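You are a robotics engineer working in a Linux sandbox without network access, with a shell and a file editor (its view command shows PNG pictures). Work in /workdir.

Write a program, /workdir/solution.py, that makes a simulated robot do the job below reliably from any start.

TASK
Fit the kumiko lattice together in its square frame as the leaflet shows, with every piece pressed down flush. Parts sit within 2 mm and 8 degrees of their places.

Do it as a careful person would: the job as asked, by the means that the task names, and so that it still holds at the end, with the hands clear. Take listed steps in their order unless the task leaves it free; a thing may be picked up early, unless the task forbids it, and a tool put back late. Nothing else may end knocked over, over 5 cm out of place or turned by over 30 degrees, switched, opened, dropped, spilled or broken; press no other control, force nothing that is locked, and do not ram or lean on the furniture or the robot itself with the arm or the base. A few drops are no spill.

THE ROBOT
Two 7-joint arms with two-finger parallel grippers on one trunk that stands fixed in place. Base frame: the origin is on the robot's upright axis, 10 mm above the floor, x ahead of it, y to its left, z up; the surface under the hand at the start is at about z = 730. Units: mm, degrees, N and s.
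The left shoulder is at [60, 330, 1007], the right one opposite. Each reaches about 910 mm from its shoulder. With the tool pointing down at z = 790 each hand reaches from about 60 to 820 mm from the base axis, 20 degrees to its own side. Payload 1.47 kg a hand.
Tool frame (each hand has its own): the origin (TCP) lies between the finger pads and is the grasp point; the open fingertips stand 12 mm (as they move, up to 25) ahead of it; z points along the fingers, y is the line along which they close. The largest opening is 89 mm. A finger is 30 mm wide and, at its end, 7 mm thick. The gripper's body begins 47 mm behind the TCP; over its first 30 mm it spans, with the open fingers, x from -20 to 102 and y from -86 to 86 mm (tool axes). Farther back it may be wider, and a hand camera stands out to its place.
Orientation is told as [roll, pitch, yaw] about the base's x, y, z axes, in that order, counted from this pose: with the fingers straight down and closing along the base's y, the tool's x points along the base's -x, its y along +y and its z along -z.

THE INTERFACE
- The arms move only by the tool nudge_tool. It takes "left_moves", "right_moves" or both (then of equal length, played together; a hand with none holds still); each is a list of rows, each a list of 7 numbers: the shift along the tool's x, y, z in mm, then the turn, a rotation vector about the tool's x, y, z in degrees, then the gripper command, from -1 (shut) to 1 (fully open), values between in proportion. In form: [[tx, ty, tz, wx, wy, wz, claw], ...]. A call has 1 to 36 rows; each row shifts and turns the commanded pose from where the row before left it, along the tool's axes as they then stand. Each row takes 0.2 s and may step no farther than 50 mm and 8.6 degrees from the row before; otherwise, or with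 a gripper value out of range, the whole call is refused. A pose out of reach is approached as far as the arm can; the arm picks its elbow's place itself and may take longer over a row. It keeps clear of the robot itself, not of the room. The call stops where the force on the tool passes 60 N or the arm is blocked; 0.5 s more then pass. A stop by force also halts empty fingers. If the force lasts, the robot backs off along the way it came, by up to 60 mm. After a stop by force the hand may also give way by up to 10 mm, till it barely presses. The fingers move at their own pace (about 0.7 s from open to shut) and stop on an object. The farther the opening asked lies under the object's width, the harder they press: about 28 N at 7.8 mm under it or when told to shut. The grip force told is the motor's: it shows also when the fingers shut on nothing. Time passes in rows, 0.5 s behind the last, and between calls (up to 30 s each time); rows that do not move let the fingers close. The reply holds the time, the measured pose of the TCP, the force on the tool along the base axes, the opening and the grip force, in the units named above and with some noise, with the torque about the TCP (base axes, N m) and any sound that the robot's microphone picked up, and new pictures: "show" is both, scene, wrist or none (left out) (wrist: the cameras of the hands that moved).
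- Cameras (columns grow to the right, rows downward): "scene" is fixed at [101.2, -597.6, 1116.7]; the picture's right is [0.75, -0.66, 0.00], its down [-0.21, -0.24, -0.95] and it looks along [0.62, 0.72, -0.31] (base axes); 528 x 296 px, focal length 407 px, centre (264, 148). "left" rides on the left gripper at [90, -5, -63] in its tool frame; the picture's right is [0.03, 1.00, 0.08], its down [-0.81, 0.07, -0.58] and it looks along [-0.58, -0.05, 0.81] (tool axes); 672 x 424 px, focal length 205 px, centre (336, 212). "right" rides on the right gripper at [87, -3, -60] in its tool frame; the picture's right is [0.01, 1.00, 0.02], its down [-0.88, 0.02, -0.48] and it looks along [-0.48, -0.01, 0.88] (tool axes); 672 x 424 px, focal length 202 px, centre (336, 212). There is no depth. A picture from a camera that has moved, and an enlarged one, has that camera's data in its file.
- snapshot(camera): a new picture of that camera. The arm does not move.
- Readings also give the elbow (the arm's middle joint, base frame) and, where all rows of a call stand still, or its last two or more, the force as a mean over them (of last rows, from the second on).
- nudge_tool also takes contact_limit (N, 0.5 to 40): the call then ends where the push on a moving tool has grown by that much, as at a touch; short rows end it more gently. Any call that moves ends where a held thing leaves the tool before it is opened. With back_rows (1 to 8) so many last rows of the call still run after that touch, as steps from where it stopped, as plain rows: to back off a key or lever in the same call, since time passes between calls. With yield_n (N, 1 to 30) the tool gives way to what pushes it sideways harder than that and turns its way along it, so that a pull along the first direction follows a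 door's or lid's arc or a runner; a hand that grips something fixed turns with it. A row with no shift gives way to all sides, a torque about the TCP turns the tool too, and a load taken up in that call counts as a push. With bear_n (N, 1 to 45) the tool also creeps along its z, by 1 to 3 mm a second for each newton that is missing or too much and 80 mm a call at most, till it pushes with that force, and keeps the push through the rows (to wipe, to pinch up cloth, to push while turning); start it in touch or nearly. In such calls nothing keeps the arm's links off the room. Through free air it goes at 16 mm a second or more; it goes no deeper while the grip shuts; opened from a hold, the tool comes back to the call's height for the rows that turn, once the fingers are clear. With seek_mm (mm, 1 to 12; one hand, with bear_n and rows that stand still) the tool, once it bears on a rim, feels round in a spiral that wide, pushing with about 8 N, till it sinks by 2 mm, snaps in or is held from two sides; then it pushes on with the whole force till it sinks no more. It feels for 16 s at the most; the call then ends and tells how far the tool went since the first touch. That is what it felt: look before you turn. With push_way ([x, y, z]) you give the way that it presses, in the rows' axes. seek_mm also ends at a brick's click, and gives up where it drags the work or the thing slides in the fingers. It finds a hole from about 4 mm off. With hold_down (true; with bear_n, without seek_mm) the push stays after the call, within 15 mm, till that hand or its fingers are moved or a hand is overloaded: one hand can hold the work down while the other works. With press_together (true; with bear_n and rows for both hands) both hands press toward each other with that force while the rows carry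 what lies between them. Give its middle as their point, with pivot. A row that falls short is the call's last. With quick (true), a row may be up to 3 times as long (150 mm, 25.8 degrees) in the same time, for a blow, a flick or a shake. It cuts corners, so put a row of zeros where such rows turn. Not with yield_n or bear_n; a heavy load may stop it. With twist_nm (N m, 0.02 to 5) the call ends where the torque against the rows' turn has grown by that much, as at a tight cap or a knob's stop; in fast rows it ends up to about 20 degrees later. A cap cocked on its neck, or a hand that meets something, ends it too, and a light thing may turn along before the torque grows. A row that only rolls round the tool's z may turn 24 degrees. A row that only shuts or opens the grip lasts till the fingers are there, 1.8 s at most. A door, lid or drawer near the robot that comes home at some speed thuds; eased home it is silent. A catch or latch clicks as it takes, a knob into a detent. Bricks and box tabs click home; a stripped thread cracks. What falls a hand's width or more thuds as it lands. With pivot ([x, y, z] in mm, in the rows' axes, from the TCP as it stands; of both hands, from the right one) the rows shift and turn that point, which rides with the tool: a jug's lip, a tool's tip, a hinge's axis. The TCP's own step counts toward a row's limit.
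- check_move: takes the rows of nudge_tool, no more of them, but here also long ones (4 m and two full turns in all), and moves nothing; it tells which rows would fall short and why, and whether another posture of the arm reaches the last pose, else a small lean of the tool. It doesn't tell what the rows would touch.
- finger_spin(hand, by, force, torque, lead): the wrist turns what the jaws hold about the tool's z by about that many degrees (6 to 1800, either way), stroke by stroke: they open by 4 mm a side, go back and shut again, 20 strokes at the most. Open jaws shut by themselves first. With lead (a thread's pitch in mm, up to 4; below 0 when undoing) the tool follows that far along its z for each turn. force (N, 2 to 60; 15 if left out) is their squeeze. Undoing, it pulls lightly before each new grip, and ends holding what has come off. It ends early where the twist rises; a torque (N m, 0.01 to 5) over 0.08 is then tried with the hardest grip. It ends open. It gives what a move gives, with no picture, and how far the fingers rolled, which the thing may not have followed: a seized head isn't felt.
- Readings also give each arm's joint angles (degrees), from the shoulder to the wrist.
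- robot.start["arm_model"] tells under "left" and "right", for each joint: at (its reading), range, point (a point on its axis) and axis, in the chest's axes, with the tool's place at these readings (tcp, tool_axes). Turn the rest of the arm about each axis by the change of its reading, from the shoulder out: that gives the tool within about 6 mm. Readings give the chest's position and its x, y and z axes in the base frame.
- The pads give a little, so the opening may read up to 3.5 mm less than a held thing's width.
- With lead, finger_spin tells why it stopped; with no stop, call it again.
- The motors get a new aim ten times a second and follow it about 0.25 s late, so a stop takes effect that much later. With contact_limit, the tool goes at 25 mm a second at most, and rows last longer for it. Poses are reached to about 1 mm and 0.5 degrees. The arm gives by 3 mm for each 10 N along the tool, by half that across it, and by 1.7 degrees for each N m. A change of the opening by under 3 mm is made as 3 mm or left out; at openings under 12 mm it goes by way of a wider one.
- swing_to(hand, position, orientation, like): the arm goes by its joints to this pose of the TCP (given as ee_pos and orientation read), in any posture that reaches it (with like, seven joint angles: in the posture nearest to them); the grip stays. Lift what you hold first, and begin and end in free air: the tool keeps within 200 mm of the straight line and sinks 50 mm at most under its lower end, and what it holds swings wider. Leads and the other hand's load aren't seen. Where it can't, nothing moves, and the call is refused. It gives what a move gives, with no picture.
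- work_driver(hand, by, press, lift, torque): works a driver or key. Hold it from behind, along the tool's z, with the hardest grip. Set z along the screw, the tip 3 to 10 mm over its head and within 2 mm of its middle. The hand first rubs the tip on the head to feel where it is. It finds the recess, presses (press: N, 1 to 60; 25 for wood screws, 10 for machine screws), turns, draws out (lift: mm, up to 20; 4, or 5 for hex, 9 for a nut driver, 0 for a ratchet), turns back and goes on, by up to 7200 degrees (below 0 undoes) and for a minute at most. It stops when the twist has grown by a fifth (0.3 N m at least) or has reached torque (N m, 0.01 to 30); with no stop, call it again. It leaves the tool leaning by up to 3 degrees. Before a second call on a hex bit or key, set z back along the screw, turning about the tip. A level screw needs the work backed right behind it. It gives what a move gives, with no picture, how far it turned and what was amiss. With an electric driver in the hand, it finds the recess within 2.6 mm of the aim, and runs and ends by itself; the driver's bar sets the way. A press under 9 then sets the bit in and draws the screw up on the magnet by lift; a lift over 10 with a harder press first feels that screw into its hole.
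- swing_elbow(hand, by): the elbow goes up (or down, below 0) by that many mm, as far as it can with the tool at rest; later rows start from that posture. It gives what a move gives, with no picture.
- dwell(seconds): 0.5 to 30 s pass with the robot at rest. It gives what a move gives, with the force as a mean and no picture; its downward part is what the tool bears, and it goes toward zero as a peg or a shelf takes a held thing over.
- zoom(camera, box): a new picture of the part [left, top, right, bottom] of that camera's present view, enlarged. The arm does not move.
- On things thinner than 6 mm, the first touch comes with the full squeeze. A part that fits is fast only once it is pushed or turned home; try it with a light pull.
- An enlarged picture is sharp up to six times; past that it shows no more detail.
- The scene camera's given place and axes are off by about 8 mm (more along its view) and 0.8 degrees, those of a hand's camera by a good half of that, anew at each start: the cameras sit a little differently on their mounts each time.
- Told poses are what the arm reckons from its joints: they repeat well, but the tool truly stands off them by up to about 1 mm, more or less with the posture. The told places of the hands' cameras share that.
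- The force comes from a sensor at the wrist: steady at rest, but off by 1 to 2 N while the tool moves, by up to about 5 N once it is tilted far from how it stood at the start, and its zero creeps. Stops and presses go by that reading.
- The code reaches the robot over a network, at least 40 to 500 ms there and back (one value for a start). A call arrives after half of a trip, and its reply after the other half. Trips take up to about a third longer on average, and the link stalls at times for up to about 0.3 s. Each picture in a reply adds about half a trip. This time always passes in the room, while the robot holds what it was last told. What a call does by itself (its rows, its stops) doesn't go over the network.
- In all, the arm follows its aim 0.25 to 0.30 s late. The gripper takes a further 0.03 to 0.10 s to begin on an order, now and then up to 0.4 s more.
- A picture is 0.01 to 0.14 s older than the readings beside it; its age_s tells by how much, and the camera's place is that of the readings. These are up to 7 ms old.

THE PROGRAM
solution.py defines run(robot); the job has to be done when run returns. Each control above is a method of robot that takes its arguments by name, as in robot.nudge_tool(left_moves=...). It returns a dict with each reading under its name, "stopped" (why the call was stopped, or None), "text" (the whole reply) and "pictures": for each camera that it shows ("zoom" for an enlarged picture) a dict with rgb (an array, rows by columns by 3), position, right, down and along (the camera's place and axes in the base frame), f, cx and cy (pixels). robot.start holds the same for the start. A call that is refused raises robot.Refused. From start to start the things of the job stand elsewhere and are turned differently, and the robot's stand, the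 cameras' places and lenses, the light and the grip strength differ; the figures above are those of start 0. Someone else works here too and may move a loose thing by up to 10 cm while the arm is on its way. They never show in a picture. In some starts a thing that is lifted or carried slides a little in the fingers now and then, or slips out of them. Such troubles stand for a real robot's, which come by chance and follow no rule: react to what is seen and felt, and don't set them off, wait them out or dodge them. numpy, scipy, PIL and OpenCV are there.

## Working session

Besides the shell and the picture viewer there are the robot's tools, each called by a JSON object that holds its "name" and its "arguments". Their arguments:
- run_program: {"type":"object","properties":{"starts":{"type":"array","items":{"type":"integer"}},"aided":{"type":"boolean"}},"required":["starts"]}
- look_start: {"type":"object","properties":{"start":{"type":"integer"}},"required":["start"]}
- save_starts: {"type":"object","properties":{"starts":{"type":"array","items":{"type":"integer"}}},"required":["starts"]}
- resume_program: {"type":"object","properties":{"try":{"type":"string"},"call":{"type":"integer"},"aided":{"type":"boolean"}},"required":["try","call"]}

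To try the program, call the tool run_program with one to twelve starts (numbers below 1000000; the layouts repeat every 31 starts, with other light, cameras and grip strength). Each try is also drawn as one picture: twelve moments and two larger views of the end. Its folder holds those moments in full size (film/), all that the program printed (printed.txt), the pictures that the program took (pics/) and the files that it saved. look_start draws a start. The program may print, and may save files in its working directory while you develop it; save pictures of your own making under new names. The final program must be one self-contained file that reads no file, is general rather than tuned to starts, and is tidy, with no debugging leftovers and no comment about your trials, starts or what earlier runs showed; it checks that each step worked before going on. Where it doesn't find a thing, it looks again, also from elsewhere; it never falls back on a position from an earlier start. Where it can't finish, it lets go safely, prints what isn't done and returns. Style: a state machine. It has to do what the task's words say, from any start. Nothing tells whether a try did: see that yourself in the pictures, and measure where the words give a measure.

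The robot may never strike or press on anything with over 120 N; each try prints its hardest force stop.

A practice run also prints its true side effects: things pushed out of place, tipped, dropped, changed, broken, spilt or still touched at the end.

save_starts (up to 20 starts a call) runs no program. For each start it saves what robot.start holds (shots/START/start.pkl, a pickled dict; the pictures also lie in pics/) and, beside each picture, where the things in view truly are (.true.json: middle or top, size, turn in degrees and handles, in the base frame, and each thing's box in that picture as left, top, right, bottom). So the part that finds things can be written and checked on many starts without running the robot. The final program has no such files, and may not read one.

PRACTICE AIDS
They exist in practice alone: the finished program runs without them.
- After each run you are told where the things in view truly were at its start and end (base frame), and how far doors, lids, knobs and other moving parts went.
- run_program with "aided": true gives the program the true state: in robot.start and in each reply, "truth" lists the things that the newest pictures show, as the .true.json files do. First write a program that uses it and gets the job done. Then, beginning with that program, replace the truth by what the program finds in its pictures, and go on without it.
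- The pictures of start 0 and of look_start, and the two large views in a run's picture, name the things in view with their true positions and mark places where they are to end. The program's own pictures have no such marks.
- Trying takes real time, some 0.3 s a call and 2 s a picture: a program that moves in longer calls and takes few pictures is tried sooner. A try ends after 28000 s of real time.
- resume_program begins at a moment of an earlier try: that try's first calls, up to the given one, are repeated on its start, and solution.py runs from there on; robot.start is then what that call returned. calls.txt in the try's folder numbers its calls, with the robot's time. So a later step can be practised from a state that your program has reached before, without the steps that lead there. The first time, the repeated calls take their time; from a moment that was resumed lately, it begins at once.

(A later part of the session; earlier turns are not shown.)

```bash
cd /workdir && cat src/c_survey.py src/d_arm.py
```

```text
# ------------------------------------------------------------------ survey

COUNTS = {"bar": 4, "cross": 8, "diamond": 4, "ring": 1}
STRIPS = ("bar", "cross")
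NOTCH_UP, ON_SIDE, NOTCH_DOWN = 0, 90, 180
# Weights of redness, blueness and lightness against the mat, and an offset, that tell a kind's colour.
COLOURS = {"bar": (0, -1.0, 1.1, -0.6), "cross": (1.8, -0.2, 0.1, -0.7),
           "diamond": (-3.0, -1.3, 0.6, -0.5), "ring": (1.3, 0.4, 0.2, -0.6)}
SEARCH_YAWS = {"bar": range(-90, 90, 2), "cross": range(-90, 90, 5), "diamond": range(0, 90, 9), "ring": [0]}


class Mat:
    """The mat: the pose of its top, its half sizes, and the room that the leaflet takes behind it."""

    def __init__(self, pose, half):
        self.pose, self.half = pose, half
        stand = Shape([(rectangle(0, 60, -235, 235), 0, 250)])
        self.leaflet = Body("leaflet", stand, pose @ shift(half[0] - 20) @ turn(y=21))

    def beyond(self, points):
        """How far the points lie outside the mat's sides; negative over the mat."""
        return (abs(self.pose.inv() @ points)[..., :2] - self.half).max(-1)

    def balance(self, view, bodies):
        """Give the view the mat's colour in it, as the grey that other colours are judged by."""
        colours = view.colours_at(self.pose @ Grid(-self.half, self.half, 6.0).at_height(0), bodies)
        colours = colours[np.isfinite(colours[..., 0])]
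        if len(colours) > 100:
            view.grey = np.median(colours, 0)
        return view


class Kit:
    """Makes bodies of the kit's parts at their measured size."""

    def __init__(self, unit):
        self.unit, self.shapes = unit, {}

    def body(self, kind, pose, stance=0):
        if (kind, stance) not in self.shapes:
            self.shapes[kind, stance] = Shape(PRISMS[kind], self.unit, stance)
        return Body(kind, self.shapes[kind, stance], pose, stance)


def gap(a, b):
    """The widest gap between two convex polygons along any of their sides' normals."""
    normals = direction(np.r_[a - np.roll(a, 1, 0), b - np.roll(b, 1, 0)])[:, ::-1] * (1, -1)
    a, b = a @ normals.T, b @ normals.T
    return np.maximum(a.min(0) - b.max(0), b.min(0) - a.max(0)).max()


def blend(views, points, layers):
    """Merge the views' top-view layers, each counting most where it looks straight down."""
    layers = np.array(layers)
    weights = np.array([direction(view.pose.t - points)[..., 2:] ** 10 for view in views], np.float32)
    weights *= np.isfinite(layers[..., :1])
    return (np.nan_to_num(layers) * weights).sum(0) / (weights.sum(0) + 1e-9)


def find_mat(views, frame, level):
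    """The grey mat under the frame: the rectangle at whose sides the wood's brown begins."""
    grid, best = Grid((-300, -480), (300, 480), 3.0), (-np.inf, None)
    for yaw in range(-15, 16):
        pose = shift(*frame.pose.t[:2], level) @ turn(z=yaw)
        points = pose @ grid.at_height(0)
        blues = [np.diff(chroma(view.colours_at(points, [frame])))[..., 0] for view in views]
        slopes = blend(views, points, [np.dstack(np.gradient(blue)) for blue in blues]).clip(-0.15, 0.15)
        sides, score = [], 0
        for profile, places in ((slopes[:, 40:-40, 0].mean(1), grid.xy[:, 0, 0]),
                                (slopes[55:-55, :, 1].mean(0), grid.xy[0, :, 1])):
            size = np.subtract.outer(places, places) / MAT_SIZE[len(sides)]
            pairs = np.where(abs(size - 1) < 0.12, -np.subtract.outer(profile, profile), -np.inf)
            sides.append(places[list(np.unravel_index(pairs.argmax(), pairs.shape))])
            score += pairs.max()
        if score > best[0]:
            best = score, Mat(pose @ shift(*np.mean(sides, 1)), np.ptp(sides, axis=1) / 2)
    return best[1]


def edge_field(colours):
    """Edge strength (0 to 1) times the cosine and sine of twice the edge normal's angle."""
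    gx, gy = np.gradient(255 * colours ** (1 / 2.2), axis=(0, 1))
    field = np.dstack([dot(gx, gx) - dot(gy, gy), 2 * dot(gx, gy)])
    size = np.sqrt(norm(field))[..., None]
    return field / (size * (size + 8) + 1e-6)


def template_peaks(field, grid, shape, yaws, count):
    """The best places (x, y, yaw) for the outline of the shape's top in an edge field."""
    edges = shape.top_edges
    radius = int(norm(shape.high[:2]) / grid.step) + 2
    best, best_yaw = np.zeros((2, *field.shape[:2]), np.float32)
    for yaw in yaws:
        cells = (turned(edges[:, 0, :2], yaw) / grid.step).round().astype(int) + radius
        x, y = turned(edges[:, 1, :2], yaw).T
        kernel = np.zeros((2 * radius + 1, 2 * radius + 1, 2), np.float32)
        np.add.at(kernel, tuple(cells.T), np.c_[y * y - x * x, -2 * x * y] / len(edges))
        score = sum(cv2.filter2D(field[..., k], -1, kernel[..., k], borderType=cv2.BORDER_CONSTANT) for k in (0, 1))
        best_yaw[score > best] = yaw
        best = np.maximum(best, score)
    for _ in range(count):
        cell = np.unravel_index(best.argmax(), best.shape)
        if best[cell] < 0.12:
            return
        yield *grid.xy[cell], best_yaw[cell]
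        taken = np.zeros(best.shape, np.uint8)
        length = 0.5 * shape.high[0]
        grid.paint(taken, turned(rectangle(-length, length, -4, 4), best_yaw[cell]) + grid.xy[cell], 255)
        best[taken > 0] = 0


def likeness(colours, grey, kind):
    """How much (0 to 1) the linear colours look like that kind of piece."""
    tint = np.concatenate([chroma(colours) - chroma(grey), np.log((colours[..., 1:2] + 0.002) / grey[1])], -1)
    return (tint @ COLOURS[kind][:3] + COLOURS[kind][3]).clip(0, 1)


def colour_share(views, piece, others):
    """The share of the piece's visible top that shows its colour."""
    point, _, a, b = piece.shape.top_edges.transpose(1, 0, 2)
    points = piece.pose @ (point - 2.3 * (a + b) + 2.6 * UP)
    shares = [0.0]
    for view in views:
        seen = points[view.sees(points, [piece, *others])]
        if len(seen):
            shares.extend(likeness(sample(view.image, view.project(seen)), view.grey, piece.kind))
    return np.mean(shares)


def notch_shows(views, piece, others):
    """Whether notches cut across the top of a standing strip."""
    middles, width = ((-PITCH / 2, PITCH / 2), BAR_NOTCH) if piece.kind == "bar" else ((0,), CROSS_NOTCH)
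    unit = piece.shape.high[2] / (HEIGHT / 2)
    points = piece.pose @ [(unit * (x + side * width / 2), 0, piece.shape.high[2]) for x in middles for side in (-1, 1)]
    strengths = [0.0]
    for view in views:
        seen = points[view.sees(points, others)]
        if len(seen):
            pixels = view.project(seen)
            along = direction(view.project(seen + piece.pose.R[:, 0]) - pixels)
            strengths.extend(edge_candidates(view, pixels, along, 2)[1][:, 0])
    return np.mean(strengths) > 0.15


def confirm(views, kit, piece, others, level):
    """Fit a guessed piece in the views that look most steeply down on it: (support, piece)."""
    views = [view for view in views if view.sees(piece.pose @ piece.shape.vertices, others).mean() > 0.4]
    views = sorted(views, key=lambda view: -direction(view.pose.t - piece.pose.t)[2])[:4]
    swing = np.degrees(2.5 / piece.shape.high[0])
    spread = (3, 3, 0.3, 0.2, 0.05 * swing, swing) if level else (3, 3, 3, 5, 1.5 * swing, swing)
    if piece.stance == ON_SIDE:
        twins = [piece, kit.body(piece.kind, piece.pose @ turn(z=180), ON_SIDE)]
        return max(((fit(views, [twin], others, spread, slop=0.8).support, twin) for twin in twins), key=lambda f: f[0])
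    if piece.kind in STRIPS:
        fit(views, [piece], others, spread, slop=0.8)
        piece = kit.body(piece.kind, piece.pose, NOTCH_UP if notch_shows(views, piece, others) else NOTCH_DOWN)
    return fit(views, [piece], others, spread, 2 if piece.kind in STRIPS else 3, slop=0.8).support, piece


def refit(views, piece, others, mat):
    """Fit a surveyed piece in close views."""
    beyond = mat.beyond(piece.pose @ piece.shape.vertices)
    level = piece.pose.tilt() < 1 and (beyond.min() > 0 or beyond.mean() < -8)
    swing = np.degrees(2.5 / piece.shape.high[0])
    return fit(views, [piece], others, (3, 3, 0.7, 0.3, 0.1 * swing, swing) if level else (3, 3, 1.5, 3, swing, swing))


def guess_pieces(views, kit, mat, known, wanted, ground, stance):
    """Pieces whose top outline and colour show in the top view, resting that far above the mat."""
    grid = Grid(mat.pose.t[:2] - (380, 600), mat.pose.t[:2] + (270, 600), 1.5)
    points = grid.at_height(mat.pose.t[2] + ground + kit.unit * (7 if stance == ON_SIDE else HEIGHT))
    colours = [view.colours_at(points, known) for view in views]
    field = cv2.GaussianBlur(blend(views, points, [edge_field(c) for c in colours]), (0, 0), 0.7)
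    beyond, on_mat = mat.beyond(points), mat.pose.inv() @ points
    zone = beyond < 110 if ground >= 0 else beyond > -110
    zone &= (on_mat[..., 0] < mat.half[0] + 10) | (abs(on_mat[..., 1]) > 200)
    for kind, count in wanted.items():
        if not count or (stance == ON_SIDE and kind not in STRIPS):
            continue
        alike = blend(views, points, [likeness(c, view.grey, kind)[..., None] for c, view in zip(colours, views)])
        alike = cv2.dilate(alike.astype(np.float32), np.ones((7, 7))) * zone
        model = kit.body(kind, None, stance if kind in STRIPS else 0)
        for x, y, yaw in template_peaks(field * alike[..., None], grid, model.shape, SEARCH_YAWS[kind], count + 3):
            yield kit.body(kind, shift(x, y, mat.pose.t[2] + ground + model.shape.high[2]) @ turn(z=yaw), model.stance)


def find_pieces(views, kit, mat, known):
    """The loose pieces in the views, at most as many as the kit has besides the known bodies."""
    wanted = {kind: count - sum(body.kind == kind for body in known) for kind, count in COUNTS.items()}
    rated = []
    for sunk, stance in itertools.product((0, 0.5, 1), (NOTCH_DOWN, ON_SIDE)):
        for guess in guess_pieces(views, kit, mat, known, wanted, -sunk * MAT_THICKNESS, stance):
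            middle, nearest = mat.beyond(guess.pose.t), mat.beyond(guess.pose @ guess.shape.vertices).min()
            if {0: middle < 5, 0.5: middle > -5 and nearest < 3, 1: nearest > -5}[sunk]:
                support, piece = confirm(views, kit, guess, known, level=sunk != 0.5)
                rated.append((support * colour_share(views, piece, known) ** 0.7, piece))
    pieces = []
    for rating, piece in sorted(rated, key=lambda entry: -entry[0]):
        piece.info = rating
        if rating > 0.3 and wanted[piece.kind] and all(gap(piece.outline(), p.outline()) > -2 for p in pieces):
            wanted[piece.kind] -= 1
            pieces.append(piece)
        elif all(gap(piece.outline(), p.outline()) > -2 for p in pieces): REJ.append(piece)
    return pieces
REJ=[]


# -------------------------------------------------------------------- arms

FLIP = np.array([1.0, -1.0, -1.0])
# The outermost points of the gripper's body and camera, in the hand's axes.
BULK = np.array([(x, side * y, z) for side in (-1, 1)
                 for x, y, z in ((106, 48, 47), (118, 48, 85), (40, 70, 60), (0, 88, 45), (-40, 70, 60))])


class Trouble(Exception):
    """A step did not work out."""


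def hand_pose(position, yaw=0.0, lean=0.0):
    return shift(*position) @ turn(z=yaw) @ turn(y=-lean)


class Arm:
    """One arm. A hand's pose is its TCP's, with z up the fingers and x toward the camera."""

    def __init__(self, robot, name):
        self.robot, self.name, self.side = robot, name, 1 if name == "left" else -1
        self.shoulder = np.array([60.0, 330.0 * self.side, 1007.0])
        self.rest = hand_pose((400, 360 * self.side, 1000))
        self.read(robot.start)
        self.asked_opening, self.mount = FULL_OPENING, Pose()
        self.obstacles, self.load = [], np.zeros((0, 3))
        self.lens = View(robot.start["pictures"][name], self.mount, None)
        self.bracket = self.pose.inv() @ self.lens.told

    def read(self, reply):
        def value(key):
            return np.array(reply[f"{self.name}_{key}"], float)
        R = Rotation.from_euler("xyz", value("orientation"), degrees=True).as_matrix()
        self.pose = Pose(R, value("ee_pos")) @ turn(z=180)
        self.opening, self.force, self.moment = float(value("opening")), value("force"), value("moment")
        self.joints, self.stopped = value("joint angles"), reply["stopped"]

    def slack(self, pose):
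        """How many mm of reach are left at the pose."""
        wrist = pose.t + 247 * pose.R[:, 2] - self.shoulder
        axial = wrist @ pose.R[:, 2]
        return 649 - np.hypot(axial, np.sqrt(wrist @ wrist - axial ** 2) - 76)

    def clearance(self, pose):
        """How far the gripper and its load keep from the obstacles at the pose."""
        return min((body.distance(pose @ np.r_[BULK, self.load]).min() for body in self.obstacles), default=np.inf)

    def strain(self, pose):
        """What the pose costs the arm; infinite where the arm can't take it."""
        wrist, slack = pose.t + 247 * pose.R[:, 2] - self.shoulder, self.slack(pose)
        twist = wrap(pose.yaw() - np.degrees(np.arctan2(wrist[1], wrist[0])))
        margin = min(slack, 459 - slack, 3 * (135 - abs(twist)))
        return 12 / margin if margin > 10 and self.clearance(pose) > 4 else np.inf

    def drawn_in(self, pose, margin=6.0):
        """The pose, drawn toward the shoulder till it is in reach and clear of the obstacles."""
        for _ in range(60):
            if min(self.slack(pose), self.clearance(pose)) > margin:
                break
            pose = pose.shifted(5 * direction((self.shoulder - pose.t) * (1, 1, 0)))
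        return pose

    def follow(self, poses, step=45.0, **options):
        """Go straight from pose to pose; returns why the move was stopped, if it was."""
        if not all(self.slack(pose) > -30 for pose in poses):
            raise Trouble("a pose is out of reach")
        rows, claw = [], 2 * self.asked_opening / FULL_OPENING - 1
        for start, end in zip([self.pose, *poses], poses):
            whole = (start.inv() @ end).six()
            count = int(max(norm(whole[:3]) / step, norm(whole[3:]) / 8)) + 1
            for k in range(count):
                row = (Pose.of(whole * k / count).inv() @ Pose.of(whole * (k + 1) / count)).six()
                rows.append([*(row * np.tile(FLIP, 2)).tolist(), claw])
        for first in range(0, len(rows), 36):
            self.read(self.robot.nudge_tool(**{f"{self.name}_moves": rows[first:first + 36]}, **options))
            if self.stopped:
                break
        return self.stopped

    def move(self, *poses, step=45.0):
        if self.follow([*poses, poses[-1]], step):
            raise Trouble(self.stopped)

    def travel(self, target, height=0.0, step=45.0):
        """Rise to the height, cross over with the wrist turning its free way round, and sink."""
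        ends = [pose.shifted(UP * max(0, height - pose.t[2])) for pose in (self.pose, target)]
        yaws = [wrap(pose.yaw() + 20 * self.side) - 20 * self.side for pose in ends]
        start, end = (np.r_[(pose @ turn(z=-yaw)).six(), yaw] for pose, yaw in zip(ends, yaws))
        count = int(max(norm((end - start)[:3]) / step, norm((end - start)[3:]) / 7)) + 1
        way = [self.drawn_in(Pose.of(x[:6]) @ turn(z=x[6])) for x in np.linspace(start, end, count + 1)[1:-1]]
        self.move(ends[0], ends[0], *way, ends[1], ends[1], target, step=step)

    def touch(self, target, force=2.5, step=2.0):
        """Go to the target, feeling ahead; returns whether something was met."""
        return bool(self.follow([target], step, contact_limit=force))

    def bear(self, poses, force):
        """Go through the poses while pushing straight down with that force."""
        self.follow(poses, bear_n=force, push_way=(-UP @ self.pose.R * FLIP).tolist())

    def grip(self, opening):
        self.asked_opening = float(np.clip(opening, 0, FULL_OPENING))
        self.follow([self.pose] * 2)

    def unfold(self):
        """Bring the arm into an elbow-up posture with the camera on the far side."""
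        if abs(self.pose.t[1]) > 400:
            winding = np.sign(self.robot.start["arm_model"][self.name]["axis"][6][2] * self.joints[6])
            self.move(hand_pose((430, 350 * self.side, 1020), self.pose.yaw() - 40 * winding))
        self.read(self.robot.swing_to(hand=self.name, position=[480, 290 * self.side, 1000],
                                      orientation=[0, 0, 180], like=[0, 0, 0, 110, 0, 60, 45 * self.side]))
        if self.stopped:
            raise Trouble(self.stopped)

    def park(self):
        if norm(self.pose.t - self.rest.t) > 20:
            self.travel(self.rest, min(self.pose.t[2] + 70, self.rest.t[2]))

    def look(self, at=None, focal=None):
        """Take a picture, enlarged to that focal length round a point if one is given."""
        if at is None:
            picture = self.robot.snapshot(camera=self.name)["pictures"][self.name]
        else:
            self.lens.pose = self.pose @ self.bracket @ self.mount
            half = self.lens.size / 2 * min(1, self.lens.focal / focal)
            middle = self.lens.project(at).clip(half, self.lens.size - half)
            box = np.r_[middle - half, middle + half].clip(0, np.tile(self.lens.size, 2)).tolist()
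            picture = self.robot.zoom(camera=self.name, box=box)["pictures"]["zoom"]
        return View(picture, self.mount, Body("gripper", gripper_shape(self.opening), self.pose))
```

```bash
cd /workdir && cat src/e_plan.py
```

```text
# ---------------------------------------------------------------- planning

# `pose` is in the frame's axes.
Place = namedtuple("Place", "step name kind stance pose")
# `hand` is in the piece's axes; `middle` is where the pads bear on it.
Grasp = namedtuple("Grasp", "cost hand middle width depth")
Pick = namedtuple("Pick", "cost hand opening spin")
Plan = namedtuple("Plan", "cost piece arm grasp pick target")

SPINS = {"bar": (0, 180), "cross": (0, 180), "diamond": range(0, 360, 90), "ring": range(0, 360, 15)}


def leaflet_places(unit):
    """Every piece's place, in the leaflet's order."""
    cell = PITCH * unit
    corners = [("far left", 1, 1), ("far right", 1, -1), ("near left", -1, 1), ("near right", -1, -1)]
    sides = [("far", 1, 0), ("near", -1, 0), ("left", 0, 1), ("right", 0, -1)]
    places = [Place(2, f"{name} long bar", "bar", NOTCH_UP, shift(x * cell / 2) @ turn(z=90)) for name, x, _ in sides[:2]]
    places += [Place(3, f"{name} long bar", "bar", NOTCH_DOWN, shift(y=y * cell / 2)) for name, _, y in sides[2:]]
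    for step, layer, stance, angle in ((4, "lower", NOTCH_UP, 45), (5, "upper", NOTCH_DOWN, -45)):
        places += [Place(step, f"{name} {layer} cross piece", "cross", stance,
                         shift(x * cell, y * cell) @ turn(z=angle * x * y)) for name, x, y in corners]
    places += [Place(6, f"{name} diamond", "diamond", 0, shift(x * cell, y * cell)) for name, x, y in sides]
    return places + [Place(7, "ring", "ring", 0, Pose())]


def release_opening(width):
    return max(width + 4.5, 12.5)


def finger_points(opening):
    """Points on the outsides of the two fingers, in the hand's axes."""
    points = [(x, y, z) for x in np.linspace(-15.3, 15.3, 7) for y, z in ((0, 0), (7.3, 0), (14, 12), (14, 24), (25, 42))]
    points += [(x, y, z) for x in (-15.3, 15.3) for z in range(6, 37, 6) for y in (0, 7.3, 14) if z > 10 or y < 10]
    points = np.array(points) + (0, opening / 2, -fingertip(opening))
    return np.array([points, points * (1, -1, 1)])


@functools.cache
def grasps(kind, shape):
    """Ways to hold a piece from above, the firmest and most upright first."""
    length, top = shape.high[0], shape.high[2]
    offsets = [0, 5, 10, 15, -8]
    if kind in STRIPS:
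        offsets += [side * share * length for side in (-1, 1) for share in (0.45, 0.6, 0.72, 0.85, 1.0)]
    pad = np.array([(x, 0, z) for x in range(-14, 15, 2) for z in np.arange(0.5, 22)])
    depths, found = (5.5, 9, 2 * top - 5.5, 2 * top - 2.5) if top > 7 else (2 * top - 1.5,), []
    for twist, lean, offset, depth in itertools.product((45, 0) if kind == "diamond" else (0,),
                                                        (0, 8, 15, 22, 29, 36, 43, 50, -10), offsets, depths):
        width = np.ptp((turn(z=-twist) @ shape.vertices)[:, 1])
        height = top - depth + FINGER_WIDTH / 2 * abs(np.sin(np.radians(lean)))
        tips = turn(z=twist) @ shift(offset, 0, height) @ turn(y=-lean)
        patch = (tips @ pad)[shape.contains(tips @ (pad + (0, width / 2 - 0.3, 0)))]
        if len(patch) >= 20:
            middle = patch.mean(0)
            cost = 60 / len(patch) + (2 * top - depth) / 5 + abs(lean) / 25 + norm(middle[:2]) / length
            found.append(Grasp(cost, tips @ shift(z=fingertip(width)), middle, width, depth))
    return sorted(found, key=lambda grasp: grasp.cost)


def feeling_round(shape, radius):
    """Offsets that rub a piece round in a widening spiral, turning and rocking it a little."""
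    share = np.linspace(0, 1, 35)
    reach, angle = radius * np.interp(share, (0, 0.1, 0.85, 1), (0, 0.6, 1, 0)), 2 * np.pi * 4 * share
    swings = np.degrees(0.6 * reach / max(shape.high[0], 45))
    return [shift(r * np.cos(a), r * np.sin(a)) @ turn(0, swing * np.sin(0.4 * a), swing * np.sin(0.65 * a))
            for r, a, swing in zip(reach, angle, swings)]


class Planner:
    """Finds an arm and a grasp that can take a piece from where it lies to where it should go."""

    def __init__(self, arms, mat, bodies):
        self.arms, self.mat, self.bodies = arms, mat, bodies

    def strain(self, arm, hand):
        return arm.strain(hand) if (hand @ BULK)[:, 2].min() > self.mat.pose.t[2] + 40 else np.inf

    def room(self, hand, opening, piece):
        """Each finger's clearance from everything but the piece."""
        points = (hand @ finger_points(opening)).reshape(-1, 3)
        room = np.full(len(points), 20.0)
        for body in self.bodies:
            if body is not piece and norm((body.pose.t - hand.t)[:2]) < norm(body.shape.high) + 45 + opening / 2:
                room = np.minimum(room, body.distance(points))
        return room.reshape(2, -1).min(1)

    def pick(self, arm, piece, grasp):
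        """The best way for the arm to take the grasp, if any. Rolling the hand rocks the piece upright in it."""
        options = []
        for roll, spin in itertools.product((0, 10, -10, 20, -20) if piece.kind in STRIPS else (0,), SPINS[piece.kind]):
            if options and abs(roll) / 8 > min(option.cost for option in options):
                break
            hand = piece.pose @ turn(z=spin) @ shift(*grasp.middle) @ turn(x=roll) @ shift(*-grasp.middle) @ grasp.hand
            strain = self.strain(arm, hand)
            if strain == np.inf:
                continue
            width = grasp.width + grasp.depth * abs(np.sin(np.radians(roll)))
            room = self.room(hand, width, piece)
            margins = np.minimum(room / 2, 4.5)
            if room.min() > 2 and width + margins.sum() > max(grasp.width + 3.5, 12):
                options.append(Pick(strain + abs(roll) / 8 + 8 / room.min(), hand @ shift(y=(margins[0] - margins[1]) / 2),
                                    width + margins.sum(), spin))
        return min(options, key=lambda option: option.cost, default=None)

    def release_height(self, piece, hand, width):
        """How far above that pose the hand must stop for its fingers to open; None if the piece would not be in."""
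        for height in np.linspace(0, max(0, 2 * piece.shape.high[2] - 5.3), 5):
            if self.room(hand.shifted(UP * (height + 1.5)), release_opening(width), piece).min() > 1.5:
                return height
        return None

    def put(self, arm, piece, grasp, goal):
        """The cost of the best way round to put the piece at the goal, and that pose of it."""
        options = [(self.strain(arm, goal @ turn(z=spin) @ grasp.hand), spin) for spin in SPINS[piece.kind]]
        for strain, spin in sorted(options)[:2]:
            target = goal @ turn(z=spin)
            height = self.release_height(piece, target @ grasp.hand, grasp.width) if strain < np.inf else None
            if height is not None:
                return strain + height / (4 if piece.kind == "bar" else 12), target
        return np.inf, None

    def pressing(self, arm, point, opening):
        """The most upright pose, turned as little as may be, that sets the fingertips on the point."""
        for lean, twist in itertools.product(range(0, 61, 6), (0, 45, -45, 90, -90)):
            hand = hand_pose(point, arm.pose.yaw() + twist, lean) @ shift(FINGER_WIDTH / 2 * (lean > 0), 0, fingertip(opening))
            if self.strain(arm, hand) < np.inf:
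                return hand
        raise Trouble("a piece is out of reach for pressing")

    def direct(self, pieces, goal):
        """The best plan that takes one of these like pieces to the goal in one grasp, if any."""
        best, limit = None, np.inf
        for grasp, arm in itertools.product(grasps(pieces[0].kind, pieces[0].shape), self.arms):
            if grasp.cost + 0.5 > limit:
                break
            strain, target = self.put(arm, pieces[0], grasp, goal)
            for piece in pieces:
                pick = self.pick(arm, piece, grasp) if grasp.cost + strain + 0.4 < limit else None
                if pick and grasp.cost + strain + pick.cost < limit:
                    limit = grasp.cost + strain + pick.cost
                    best = Plan(limit, piece, arm, grasp, pick, target)
        return best

    def free_spots(self, piece):
        """Copies of the piece at level, uncluttered places, those handiest to both arms first."""
        half, spots = self.mat.half, []
        outlines = [body.outline() for body in self.bodies if body is not piece]
        for x, y, yaw in itertools.product(np.arange(-half[0] - 70, 60, 25), range(-300, 301, 30), (90, 0)):
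            ground = -MAT_THICKNESS if x < -half[0] else 0
            pose = self.mat.pose @ shift(x, y, ground + piece.shape.high[2]) @ turn(z=yaw)
            spots.append((norm(pose.t[:2] - (480, 0)), ground, Body(piece.kind, piece.shape, pose, piece.stance)))
        for _, ground, spot in sorted(spots, key=lambda entry: entry[0]):
            beyond = self.mat.beyond(spot.pose @ spot.shape.vertices)
            level = beyond.min() > 18 if ground else beyond.max() < -18
            if level and all(gap(spot.outline(), outline) > 30 for outline in outlines):
                yield spot

    def relay(self, pieces, goal):
        """A plan that sets one of the pieces down where it can be taken afresh for the goal."""
        for spot in itertools.islice(self.free_spots(pieces[0]), 0, 30, 5):
            plan = self.direct([spot], goal) and self.direct(pieces, spot.pose)
            if plan:
                return plan
        return None
```

```bash
cd /workdir && cat src/f_job.py
```

```text
# ----------------------------------------------------------------- the job

USUAL_TOP = 775.0
# Hand poses (offset from the frame's top, yaw, lean) from which the left camera is calibrated; the right mirrors them.
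CALIBRATION_POSES = [((-75, 0, 55), 0, 25), ((-40, 60, 90), -85, 0), ((-80, 0, 100), 55, 10), ((-60, 20, 100), -25, 45)]
SURVEY_SPOTS = [(-90, 110), (90, 110), (90, 320), (-90, 320)]


class Job:
    """The state machine: each state is a method that returns the next state."""

    def __init__(self, robot):
        self.robot = robot
        self.arms = [Arm(robot, "left"), Arm(robot, "right")]
        self.kit, self.todo = Kit(USUAL_UNIT), leaflet_places(USUAL_UNIT)
        self.frame = self.mat = self.place = self.plan = self.held = None
        self.seated, self.loose = [], []
        self.tries = Counter()

    def run(self):
        state = self.unfold
        while state:
            try:
                log('STATE', state.__name__, self.place and self.place.name)
                state = state()
            except Trouble as trouble:
                print('trouble', str(trouble)[:70], self.place and self.place.name)
                log('TROUBLE', trouble)
                if self.plan:
                    self.plan.arm.look(); self.plan.arm.load = np.zeros((0, 3)); self.plan.arm.grip(88); self.survey()
                return

    # -- helpers

    def count(self, what, limit):
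        self.tries[what] += 1
        if self.tries[what] > limit:
            raise Trouble(f"gave up {what}")
        return self.tries[what]

    def bodies(self):
        return [self.frame, *self.seated, *self.loose]

    def around(self, piece, reach=60.0):
        return [body for body in self.bodies() if body is not piece and gap(body.outline(), piece.outline()) < reach]

    def planner(self, *arms):
        return Planner(arms or self.arms, self.mat, self.bodies())

    def bring(self, arm, target):
        """Bring an empty hand to the target, over everything, with the other hand out of the way."""
        for other in self.arms:
            if other is not arm:
                other.park()
        arm.travel(target, max(body.top() for body in self.bodies()) + 45 if self.frame else 0)

    def goal(self):
        """Where the piece in hand is to end, the way round that is nearest to how it hangs."""
        goals = [self.frame.pose @ self.place.pose @ turn(z=spin) for spin in SPINS[self.place.kind]]
        return min(goals, key=lambda goal: abs(wrap(goal.yaw() - self.plan.target.yaw())))

    def height(self):
        """How far the piece in hand stands above its goal."""
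        return (self.goal().inv() @ self.plan.arm.pose @ self.held).t[2]

    def fit_lattice(self, views, piece):
        """Find the frame and the seated pieces in the views, starting from where they last stood."""
        lattice, pose = [self.frame, *self.seated], self.frame.pose
        level = self.mat.pose.t[2] + (FRAME_HEIGHT - HEIGHT / 2) * self.kit.unit
        levelling = shift(*pose.t[:2], level) @ turn(z=pose.yaw()) @ pose.inv()
        for body in lattice:
            body.pose = levelling @ body.pose
        return fit(views, lattice, [piece], (1.5, 1.5, 0.8, 0.2, 0.2, 0.7))

    # -- states

    def unfold(self):
        for arm in self.arms:
            arm.unfold()
        return self.calibrate

    def calibrate(self):
        sightings = []

        def sight(arm, pose):
            self.bring(arm, arm.drawn_in(pose, 20))
            view = arm.look()
            frame = self.kit.body("frame", spot_frame(view, self.kit.unit, USUAL_TOP, range(-40, 41, 10)))
            fit([view], [frame], [], (4, 4, 8, 0.7, 0.7, 2))
            seen = view.pose.inv() @ frame.pose
            sightings.append((self.arms.index(arm), view.told, Pose(seen.R, seen.t / self.kit.unit)))
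            return frame.pose.t

        top = np.r_[sight(self.arms[0], hand_pose((580, 80, 1000), 0, 25))[:2], USUAL_TOP]
        for arm in self.arms:
            for offset, yaw, lean in CALIBRATION_POSES:
                sight(arm, hand_pose(top + np.multiply(offset, (1, arm.side, 1)), yaw * arm.side, lean))
        unit, pose, mounts, misses = calibrate(sightings)
        log('cal', unit * 206, pose.six(), misses)
        for arm, mount in zip(self.arms, mounts):
            arm.mount = mount
        self.kit, self.todo = Kit(unit), leaflet_places(unit)
        self.frame = self.kit.body("frame", pose)
        return self.survey

    def survey(self):
        views, centre = [], self.frame.pose.t
        for arm in reversed(self.arms):
            for x, y in SURVEY_SPOTS:
                self.bring(arm, arm.drawn_in(hand_pose(centre + (x - 60, y * arm.side, 220), 0, 20), 20))
                views.append(arm.look(centre + (x, y * arm.side, -10), 340))
        known = [self.frame, *self.seated]
        if not self.mat:
            self.mat = find_mat(views, self.frame, centre[2] - (FRAME_HEIGHT - HEIGHT / 2) * self.kit.unit)
            for arm in self.arms:
                arm.obstacles = [self.mat.leaflet]
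        self.loose = find_pieces([self.mat.balance(view, known) for view in views], self.kit, self.mat, known)
        log('found', len(self.loose), [(p.kind[0], p.stance, round(p.info, 2)) for p in self.loose[-3:]], [(p.kind[0], p.stance, round(p.info, 2)) for p in REJ[:2]])
        return self.choose

    def choose(self):
        if not self.todo:
            return self.finish
        for place in (place for place in self.todo if place.step == self.todo[0].step):
            pieces = [piece for piece in self.loose if (piece.kind, piece.stance) == (place.kind, place.stance)]
            self.place, self.plan = place, pieces and self.planner().direct(pieces, self.frame.pose @ place.pose)
            if self.plan:
                self.tries.clear()
                return self.approach
        raise Trouble("no plan")

    def approach(self):
        """Hover over the piece and see exactly how it and its neighbours lie."""
        self.count("approaching", 5)
        arm, piece, pick = self.plan.arm, self.plan.piece, self.plan.pick
        log('plan', desc(self.plan))
        arm.asked_opening = pick.opening
        self.bring(arm, pick.hand.shifted(UP * (self.plan.grasp.depth + 18)))
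        view = self.mat.balance(arm.look(piece.pose.t, 205 if piece.kind == "bar" else 320), [self.frame])
        for body in [*(body for body in self.around(piece, 22) if body in self.loose), piece]:
            match = refit([view], body, self.around(body), self.mat)
        share = colour_share([view], piece, self.around(piece))
        log('share', share)
        if match.support * share ** 0.7 < 0.25:
            return self.survey
        self.plan = self.planner(arm).direct([piece], self.frame.pose @ self.place.pose)
        if not self.plan:
            return self.choose
        change = (pick.hand.inv() @ self.plan.pick.hand).six()
        return self.grasp if norm(change[:3]) < 15 and norm(change[3:]) < 17 else self.approach

    def grasp(self):
        arm, piece, grasp, pick = self.plan.arm, self.plan.piece, self.plan.grasp, self.plan.pick
        arm.asked_opening = pick.opening
        arm.move(pick.hand.shifted(UP * (grasp.depth + 14)))
        arm.move(pick.hand.shifted(UP * (grasp.depth + 3)), step=4.0)
        if arm.touch(pick.hand, 3.0) and arm.pose.t[2] > pick.hand.t[2] + 2:
            return self.approach
        arm.grip(0)
        if abs(arm.opening - grasp.width) > 2:
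            arm.grip(pick.opening)
            return self.approach
        seen = arm.pose.inv() @ piece.pose @ turn(z=pick.spin)
        self.held = grasp.hand.inv()
        self.held = self.held.shifted((seen @ grasp.middle - self.held @ grasp.middle) * (1, 0, 1))
        arm.load = self.held @ piece.shape.vertices
        return self.carry

    def carry(self):
        arm, rim = self.plan.arm, HEIGHT * self.kit.unit
        hanging = arm.pose @ self.held
        if norm((hanging.t - self.goal().t)[:2]) < 4 and self.height() < rim - 4:
            self.plan = self.plan._replace(target=hanging)
            return self.let_in
        target = self.goal() @ self.held.inv()
        arm.move(arm.pose.shifted(UP * 8), step=4.0)
        arm.travel(target.shifted(UP * (rim + 16)), target.t[2] + rim + 16, 30.0)
        arm.touch(target.shifted(UP * (rim + 5)), step=4.0)
        return self.line_up

    def line_up(self):
        """See the lattice and the piece in hand in the same pictures."""
        self.count("lining up", 5)
        arm, piece, lattice = self.plan.arm, self.plan.piece, [self.frame, *self.seated]
        piece.pose = arm.pose @ self.held
        views = [arm.look(), arm.look(piece.pose.t + arm.pose.R[:, 0] * (45 if piece.kind == "bar" else 8), 420)]
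        if self.fit_lattice(views, piece).support < 0.35:
            raise Trouble("frame lost")
        slid, pads = self.kit.body(piece.kind, piece.pose, piece.stance), arm.pose @ shift(z=-18)
        firm = fit(views, [piece], lattice, (1.5, 0.5, 1, 0.5, 0.8, 0.4), axes=pads)
        if fit(views, [slid], lattice, (5, 0.5, 6, 0.5, 3, 0.4), axes=pads).support > firm.support + 0.05:
            piece.pose = slid.pose
        self.held = arm.pose.inv() @ piece.pose
        log('held vs plan', (self.plan.grasp.hand @ self.held).six(), 'off', (self.goal().inv() @ piece.pose).six())
        return self.let_in

    def let_in(self):
        """Lower the piece by touch; where it lands on an edge, feel round for the way in."""
        arm, piece, goal, rim = self.plan.arm, self.plan.piece, self.goal(), HEIGHT * self.kit.unit

        def hand(height, offset=Pose()):
            return goal @ shift(z=height) @ offset @ self.held.inv()

        low = self.planner().release_height(piece, hand(0), self.plan.grasp.width)
        low = min(self.plan.grasp.depth, rim if low is None else low)
        enough = min(low + 3, rim - 3.2, max(3, self.height() - 2))
        if self.height() > rim + 3:
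            arm.move(hand(rim + 2), step=1.5)
        arm.touch(hand(low), step=1.5)
        log('RES sank to', (goal.inv() @ arm.pose @ self.held).six(), low, enough)
        for radius in (1.6, 2.0, 2.5):
            if self.height() > enough:
                arm.bear([hand(self.height(), offset) for offset in feeling_round(piece.shape, radius)], 2.5)
                log('RES wiggle', radius, (goal.inv() @ arm.pose @ self.held).six(), arm.force)
        return self.line_up if self.height() > enough else self.release

    def release(self):
        arm, piece = self.plan.arm, self.plan.piece
        for _ in range(2 if piece.kind == "bar" and piece.stance == NOTCH_UP else 0):
            arm.bear([self.goal() @ shift(z=self.height()) @ self.held.inv()] * 3, 3.0)
            log('RES centre', (self.goal().inv() @ arm.pose @ self.held).six(), arm.force)
        arm.grip(release_opening(self.plan.grasp.width))
        arm.load, piece.pose = np.zeros((0, 3)), self.goal()
        arm.move(arm.pose.shifted(UP * (self.plan.grasp.depth + 4)), step=6.0)
        return self.press

    def press(self):
        arm, piece = self.plan.arm, self.plan.piece
        opening = 0 if piece.kind in STRIPS else self.plan.grasp.width - 13
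        arm.grip(opening)
        for share in (-0.55, 0.55) if self.place.step < 5 else (0,):
            target = self.planner().pressing(arm, piece.pose @ (piece.shape.high * (share, 0, 1)), opening)
            arm.travel(target.shifted(UP * 20), target.t[2] + 20)
            arm.touch(target.shifted(-UP), step=2.5)
            proud = arm.pose.t[2] - target.t[2]
            if proud < 5 or piece.kind not in STRIPS:
                arm.bear([arm.pose] * 6, 10.0)
                proud = arm.pose.t[2] - target.t[2]
            log('RES press %.1f' % proud, arm.force)
            if proud > 5:
                piece.pose = piece.pose.shifted(UP * proud)
                self.plan = self.planner(arm).direct([piece], self.goal())
                if not self.plan:
                    raise Trouble("stuck")
                arm.move(target.shifted(UP * 25))
                return self.approach
        arm.move(target.shifted(UP * 15))
        return self.inspect

    def inspect(self):
        arm, piece = self.plan.arm, self.plan.piece
        arm.asked_opening = FULL_OPENING
        arm.travel(arm.drawn_in(hand_pose(piece.pose.t + UP * 60, arm.pose.yaw(), 15) @ shift(-35)), arm.pose.t[2])
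        view = arm.look(piece.pose.t, 205 if piece.kind == "bar" else 320)
        self.fit_lattice([view], piece)
        piece.pose = self.goal()
        swing = np.degrees(1.5 / piece.shape.high[0])
        match = fit([view], [piece], [self.frame, *self.seated], (0.5, 0.5, 2, 1, swing, swing / 2))
        log('RES inspect', (self.goal().inv() @ piece.pose).six(), '%.2f %d' % match)
        piece.pose = self.goal()
        self.loose.remove(piece)
        self.seated.append(piece)
        self.todo.remove(self.place)
        return self.choose

    def finish(self):
        for arm in self.arms:
            arm.park()
        print("done")


def run(robot):
    Job(robot).run()
```

```bash
cd /workdir && ls runs | tail -30 && cat tools/sm.py tools/lg.sh dev/lib.py dev/u8.py dev/v.py && ls runs/014_start162 runs/014_start162/film
```

```text
010_start126
010_start127
010_start128
010_start129
010_start130
010_start131
010_start132
010_start133
010_start134
010_start135
011_start1
012_start126
012_start128
012_start130
013_start125
013_start126
013_start128
013_start130
014_start155
014_start156
014_start157
014_start158
014_start159
014_start160
014_start161
014_start162
014_start163
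014_start164
014_start165
014_start166
#!/usr/bin/env python
# one line per piece
import sys,re,glob
for d in sys.argv[1:]:
    print('==',d);out=''
    for l in open(f'/workdir/runs/{d}/log.txt'):
        m=re.match(r'\[(\d+)\] (.*)',l)
        if not m: continue
        n,t=m.groups();f=[float(x) for x in re.findall(r'-?\d+\.?\d*(?:e[-+]?\d+)?',t)]
        if t.startswith('STATE choose'): print(out);out=f'[{n}]'
        elif t.startswith('STATE') and t.split()[1] not in ('approach','grasp','carry','line_up','let_in','release','press','inspect','unfold','calibrate'): out+=f' <{t.split()[1]}@{n}>'
        elif t.startswith('STATE approach') and len(out)<7: out+=' '+''.join(w[0] for w in t.split()[2:])
        elif t.startswith('plan'): out+=' '+t[5:].split(' op')[0]
        elif t.startswith('held vs'): out+=' |h%.1f,%.1f,%.1f'%(f[0],f[2],f[4])
        elif t.startswith('RES sank'): out+=' s%.0f'%f[2]
        elif t.startswith('RES wiggle'): out+=' w%.0f'%f[3]
        elif t.startswith('RES press'): out+=' p%.1f'%f[0]
        elif t.startswith('RES inspect'): out+=' i%.1f/%.2f'%(f[2],f[6])
        elif t.startswith(('TROUBLE','found','END','NOTE')): out+=f' {{{n} {t[:70].replace("np.float64","")}}}'
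    print(out)
#!/bin/sh
# lg.sh run from to : compact log
awk -v a=$2 -v b=$3 '{n=substr($1,2)+0; if(n>=a&&n<=b)print}' /workdir/runs/$1/log.txt | sed "s/ q \[[^]]*\]//; s/ M \[[^]]*\]//; s/'contact_limit': //; s/, / /g; s/  */ /g; s/ (left hand)//; s/ (right hand)//; s/ nudge//" | cut -c1-170
import os;os.environ["OMP_NUM_THREADS"]=os.environ["OPENBLAS_NUM_THREADS"]="1"
import glob,pickle,time,sys,json
src=''.join(open(f).read() for f in sorted(glob.glob('/workdir/src/[a-y]_*.py')))
open('/tmp/all_src.py','w').write(src)
exec(compile(src,'/tmp/all_src.py','exec'))
np.set_printoptions(precision=2,suppress=True,linewidth=200)
def rgb8(v): return (255*v.image**(1/2.2)).clip(0,255).astype(np.uint8)[:,:,::-1].copy()
def draw(v,bodies,sc=1,others=()):
    im=cv2.resize(rgb8(v),None,fx=sc,fy=sc,interpolation=cv2.INTER_CUBIC)
    m=cv2.resize(v.mask([v.gripper]).astype(np.uint8),None,fx=sc,fy=sc)
    cv2.drawContours(im,cv2.findContours(m,cv2.RETR_LIST,cv2.CHAIN_APPROX_SIMPLE)[0],-1,(255,128,0),1)
    for b in bodies:
        p=visible_edges(v,b,[*bodies,*others])[0]
        if len(p):
            for q in (v.project(p)+.5)*sc-.5: cv2.circle(im,tuple((q*16).astype(int)),10,(255,255,0),-1,cv2.LINE_AA,4)
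    return im[::-1,::-1]
def mont(ims,out='/workdir/view/a.png',cols=3,sc=1):
    ims=[cv2.resize(np.ascontiguousarray(i),None,fx=sc,fy=sc,interpolation=cv2.INTER_AREA) for i in ims]
    while len(ims)%cols: ims.append(ims[0]*0)
    cv2.imwrite(out,np.vstack([np.hstack(ims[i:i+cols]) for i in range(0,len(ims),cols)]))
def recview(r,mount=Pose()): return View(r['pic'],mount,Body('gripper',gripper_shape(r['open']),Pose(r['R'],r['p'])))
KN={'long bar':'bar','cross piece':'cross','green diamond':'diamond'}
def truth_bodies(T,u):
    out=[]
    for x in T[1:]:
        k=KN.get(x['name'],'ring' if 'ring' in x['name'] else None)
        if k is None: continue
        st=180 if x['tilt']>90 and k in('bar','cross') else 0
        out.append(Body(k,Shape(PRISMS[k],u,st),shift(*x['centre'])@turn(z=x['yaw']),st))
    return out
def loadall(f):
    out=[]
    with open(f,'rb') as h:
        while True:
            try: out.append(pickle.load(h))
            except Exception: return out
def runviews(d):
    R=loadall(d+'/views.pkl');P=sorted([f for f in glob.glob(d+'/pics/*.png') if not f.split('/')[-1].startswith('000_')],key=lambda f:int(f.split('/')[-1].split('_')[0]))
    for r,f in zip(R,P[-len(R):] if len(P)>len(R) else P): r['file']=f
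    return R
def mkview(r):
    pic=dict(r['pic'],rgb=cv2.imread(r['file'])[:,:,::-1]);v=View(pic,Pose.of(r['mount']),Body('gripper',gripper_shape(r['open']),Pose.of(r['pose'])));v.n=r['n'];return v
NS=[]
from lib import *
class A(Arm):
    def __init__(s,n): s.name=n;s.load=np.zeros((0,3));s.side=1 if n=='left' else -1;s.shoulder=np.array([60.,330*s.side,1007])
arms=[A('left'),A('right')]
def desc(p):
    g=p.grasp;ro=((p.piece.pose@turn(z=p.pick.spin)@g.hand).inv()@p.pick.hand).six()[3:]
    return '%s l%d d%d m%d%s c%.1f'%(p.arm.name[0].upper(),round(g.hand.tilt()),g.depth,g.middle[0],' r%d'%norm(ro) if norm(ro)>1 else '',p.cost)
for s in map(int,sys.argv[1:]):
    d=f'/workdir/runs/010_start{s}';u,fr,mo=pickle.load(open(d+'/cal.pkl','rb'));fr=Pose.of(fr);kit=Kit(u)
    mp,half,P=pickle.load(open(d+'/found.pkl','rb'));mat=Mat(Pose.of(mp),half)
    for a in arms: a.obstacles=[mat.leaflet]
    loose=[kit.body(k,Pose.of(p),st) for k,st,p in P];B=[kit.body('frame',fr)]+loose[:];pl=Planner(arms,mat,B);out=[];t=time.time()
    for place in leaflet_places(u):
        c=[p for p in loose if (p.kind,p.stance)==(place.kind,place.stance)];goal=fr@place.pose;pre=''
        p=pl.direct(c,goal)
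        if not p:
            p=pl.relay(c,goal)
            if p: pre='RELAY '+desc(p)+' > ';p.piece.pose=p.target;p=pl.direct(c,goal)
        if not p: out.append('FAIL '+place.name);c[0].pose=goal;loose.remove(c[0]);continue
        out.append(pre+desc(p));p.piece.pose=p.target;loose.remove(p.piece)
    print(s,'%.0fs'%(time.time()-t),' | '.join(out))
# v.py RUN scale cols n1 n2 ... : views with the fitted bodies drawn
from lib import *
d='/workdir/runs/'+sys.argv[1];sc=float(sys.argv[2]);cols=int(sys.argv[3]);R={r['n']:r for r in runviews(d)};F=loadall(d+'/fits.pkl');ims=[]
for a in sys.argv[4:]:
    n=abs(int(a));v=mkview(R[n]);B=[]
    for f in F:
        if n in f['views'] and int(a)>0: k=Kit(f['unit']);B+=[k.body(x[0],Pose.of(x[2]),x[1]) for x in f['after']]
    ims.append(draw(v,B)[::-1,::-1])
mont(ims,cols=cols,sc=sc)
runs/014_start162:
calls.txt
film
film.png
fits.pkl
log.txt
pics
printed.txt
solution.py
views.pkl

runs/014_start162/film:
00_0s.png
01_19s.png
02_38s.png
03_60s.png
04_80s.png
05_128s.png
06_143s.png
07_171s.png
08_206s.png
09_257s.png
10_308s.png
11_359s.png
```

View /workdir/start0/pics/000_scene.png

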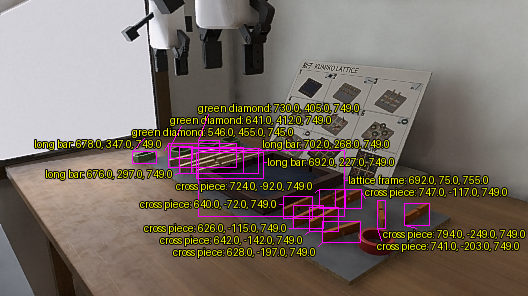

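```bash
cd /workdir && tools/sm.py 014_start156 014_start162 014_start165 014_start166 014_start160 | cut -c1-220
```

```text
== 014_start156
 <survey@22> {39 found 17 [('c', 0, (0.61)), ('c', 180, (0.6)), ('c}
[39] flb L l0 d16 m-49 c2.7 |h0.1,0.3,-0.1 s1 p0.7 p1.0 i0.6/0.79
[66] nlb L l0 d16 m-64 c2.7 |h-0.4,0.3,-0.2 s0 p0.5 p0.8 i0.5/0.81
[93] llb L l0 d16 m0 c1.6 |h0.4,-0.9,-0.2 s17 w1 p0.3 p0.3 i1.7/0.81
[119] rlb L l0 d16 m-8 c1.7 |h0.1,-0.1,-0.3 s19 w1 p0.3 p0.3 i1.6/0.85
[145] fllcp R l22 d16 m0 c2.9 |h0.5,0.3,-0.1 s0 p-0.2 p-0.5 i1.3/0.70
[171] frlcp R l0 d16 m0 c2.7 |h-0.5,0.8,-0.1 s1 p0.3 p-0.3 i0.2/0.72
[196] nllcp R l8 d16 m10 c4.3 |h0.2,0.4,-0.2 s4 p0.6 p0.2 i1.2/0.74
[221] nrlcp R l22 d16 m0 c2.4 |h0.1,0.5,-0.1 s0 p-0.3 p-0.4 i0.3/0.76
[246] flucp L l15 d16 m-11 c3.8 |h0.3,2.6,-1.1 s16 w14 p0.2 i0.7/0.83
[270] frucp R l15 d16 m-11 c3.4 |h-0.0,-0.1,-0.1 s16 w10 p-0.2 i1.5/0.67
[294] nlucp R l29 d16 m-14 c4.0 |h0.1,0.4,-0.0 s10 p0.2 i1.0/0.69
[316] nrucp R l10 d16 m12 c3.2 |h0.3,0.9,-0.2 s16 w13 p-0.3 i0.8/0.77
[339] fd R l29 d16 m1 c3.9 |h0.0,0.8,0.1 s13 p-0.4 i-0.2/0.80
[361] nd L l0 d13 m0 c3.1 |h0.5,-0.5,0.1 s14 p0.3 i-0.2/0.82
[384] ld L l0 d13 m0 c3.3 |h-0.5,-0.7,0.1 s14 p0.9 i-0.1/0.82
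[406] rd L l29 d16 m1 c3.9 |h0.0,0.7,-0.4 s16 w9 p0.7 i-0.2/0.88
[429] r R l0 d13 m0 c4.2 |h-0.6,-0.1,-0.3 s14 p0.5 i-1.2/0.73
[452] <finish@452> {453 END real 1478}
== 014_start162
 <survey@23> {40 found 17 [('c', 180, (0.57)), ('d', 0, (0.55)), ('}
[40] flb L l0 d16 m-79 c2.8 |h-0.1,0.0,0.1 s1 p0.3 p0.5 i0.8/0.79
[67] nlb L l0 d9 m0 r20 c8.3 |h0.1,0.1,-0.1 s20 w19 w20 w19 |h-4.2,-5.8,0.4 s12 w13 w13 w14 |h-4.2,-5.6,0.3 s13 w14 w14 w14 |h-3.8,-5.2,0.1 s14 w15 w15 w15 |h-3.6,-4.8,-0.1 s15 w16 w15 w14 {107 TROUBLE gave up lining up}
== 014_start165
 <survey@22> {39 found 17 [('c', 180, (0.6)), ('c', 180, (0.59)), (}
[39] flb R l15 d16 m-69 c3.5 |h0.5,1.3,-0.1 s18 w0 p-0.3 p-0.4 i0.2/0.78
[68] nlb L l0 d9 m-79 c6.9 |h-0.7,-0.5,-0.1 s17 w0 p-1.1 p-0.9 i0.7/0.78
[97] llb L l0 d16 m-79 c2.3 |h-0.0,0.3,-0.2 s1 p-0.8 p-1.0 i1.5/0.83
[122] rlb L l8 d16 m-80 c2.6 |h0.6,-0.3,-0.1 s17 w1 p-1.1 p-1.0 i1.6/0.83
[148] fllcp R l29 d16 m-1 c3.0 |h-0.5,0.2,-0.0 s0 p-0.4 p-0.5 i-0.3/0.79
[174] frlcp R l22 d16 m0 c3.3 |h-0.5,0.2,-0.1 s1 p-0.1 p0.0 i-0.0/0.65
[199] nllcp R l8 d16 m3 c4.3 |h-0.5,-0.3,-0.3 s1 p-0.1 p-0.0 i0.2/0.79
[224] nrlcp R l0 d16 m0 c1.5 |h-0.3,0.2,-0.1 s1 p-0.5 p-0.4 i0.1/0.86
[249] flucp L l43 d16 m15 c7.1 |h0.4,0.1,0.1 s7 p-0.6 i0.2/0.73
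[272] frucp R l22 d16 m-12 c3.5 |h-1.1,-0.0,0.1 s11 p-0.4 i-0.3/0.83
[295] nlucp R l0 d13 m0 c3.3 |h0.8,-0.9,-0.1 s13 p0.2 i-0.1/0.86
[317] {317 TROUBLE no plan} {317 END real 1048}
== 014_start166
 <survey@22> {39 found 17 [('d', 0, (0.61)), ('c', 180, (0.59)), ('}
[39] flb L l0 d15 m47 c2.7 |h0.1,0.2,-0.2 s1 p0.6 p0.6 i0.6/0.76
[66] nlb L l0 d5 m0 c4.8 |h0.1,-0.6,0.1 s17 w1 p0.7 p0.6 i1.3/0.84
[94] llb L l0 d15 m0 c1.6 |h-0.2,-0.4,-0.1 s1 p0.1 p0.2 i1.3/0.87
[119] rlb L l8 d15 m3 c2.1 |h-0.3,0.7,-0.2 s0 p-0.2 p0.3 i1.1/0.88
[144] fllcp L l36 d15 m-5 c3.8 |h-0.1,0.2,0.1 s1 p0.3 p0.5 i0.9/0.70
[169] frlcp L l29 d15 m4 c4.8 |h0.2,-0.2,-0.2 s0 p0.2 p0.2 i-0.1/0.81
[194] nllcp L l15 d15 m-3 r20 c6.6 L l15 d15 m-3 r19 c6.6 L l15 d15 m-3 r20 c6.6 L l15 d15 m-3 r19 c6.6 L l15 d15 m-3 r20 c6.6 {219 TROUBLE gave up approaching} {239 found 11 [('c', 90, (0.61)), ('c', 180, (0.59)), (} {2
== 014_start160
 <survey@24> {41 found 17 [('c', 0, (0.58)), ('c', 180, (0.58)), ('}
[41] flb L l0 d14 m-59 c2.5 |h-1.2,-0.4,-0.2 s-0 p-0.8 p-0.5 i0.6/0.85
[68] nlb L l0 d9 m10 c5.4 L l43 d11 m-81 c5.6 L l0 d9 m5 c5.3 L l43 d11 m-81 c5.6 L l0 d9 m0 c5.6 {78 TROUBLE gave up approaching} {98 found 16 [('c', 0, (0.6)), ('c', 180, (0.58)), ('c} {98 END real 546}
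```

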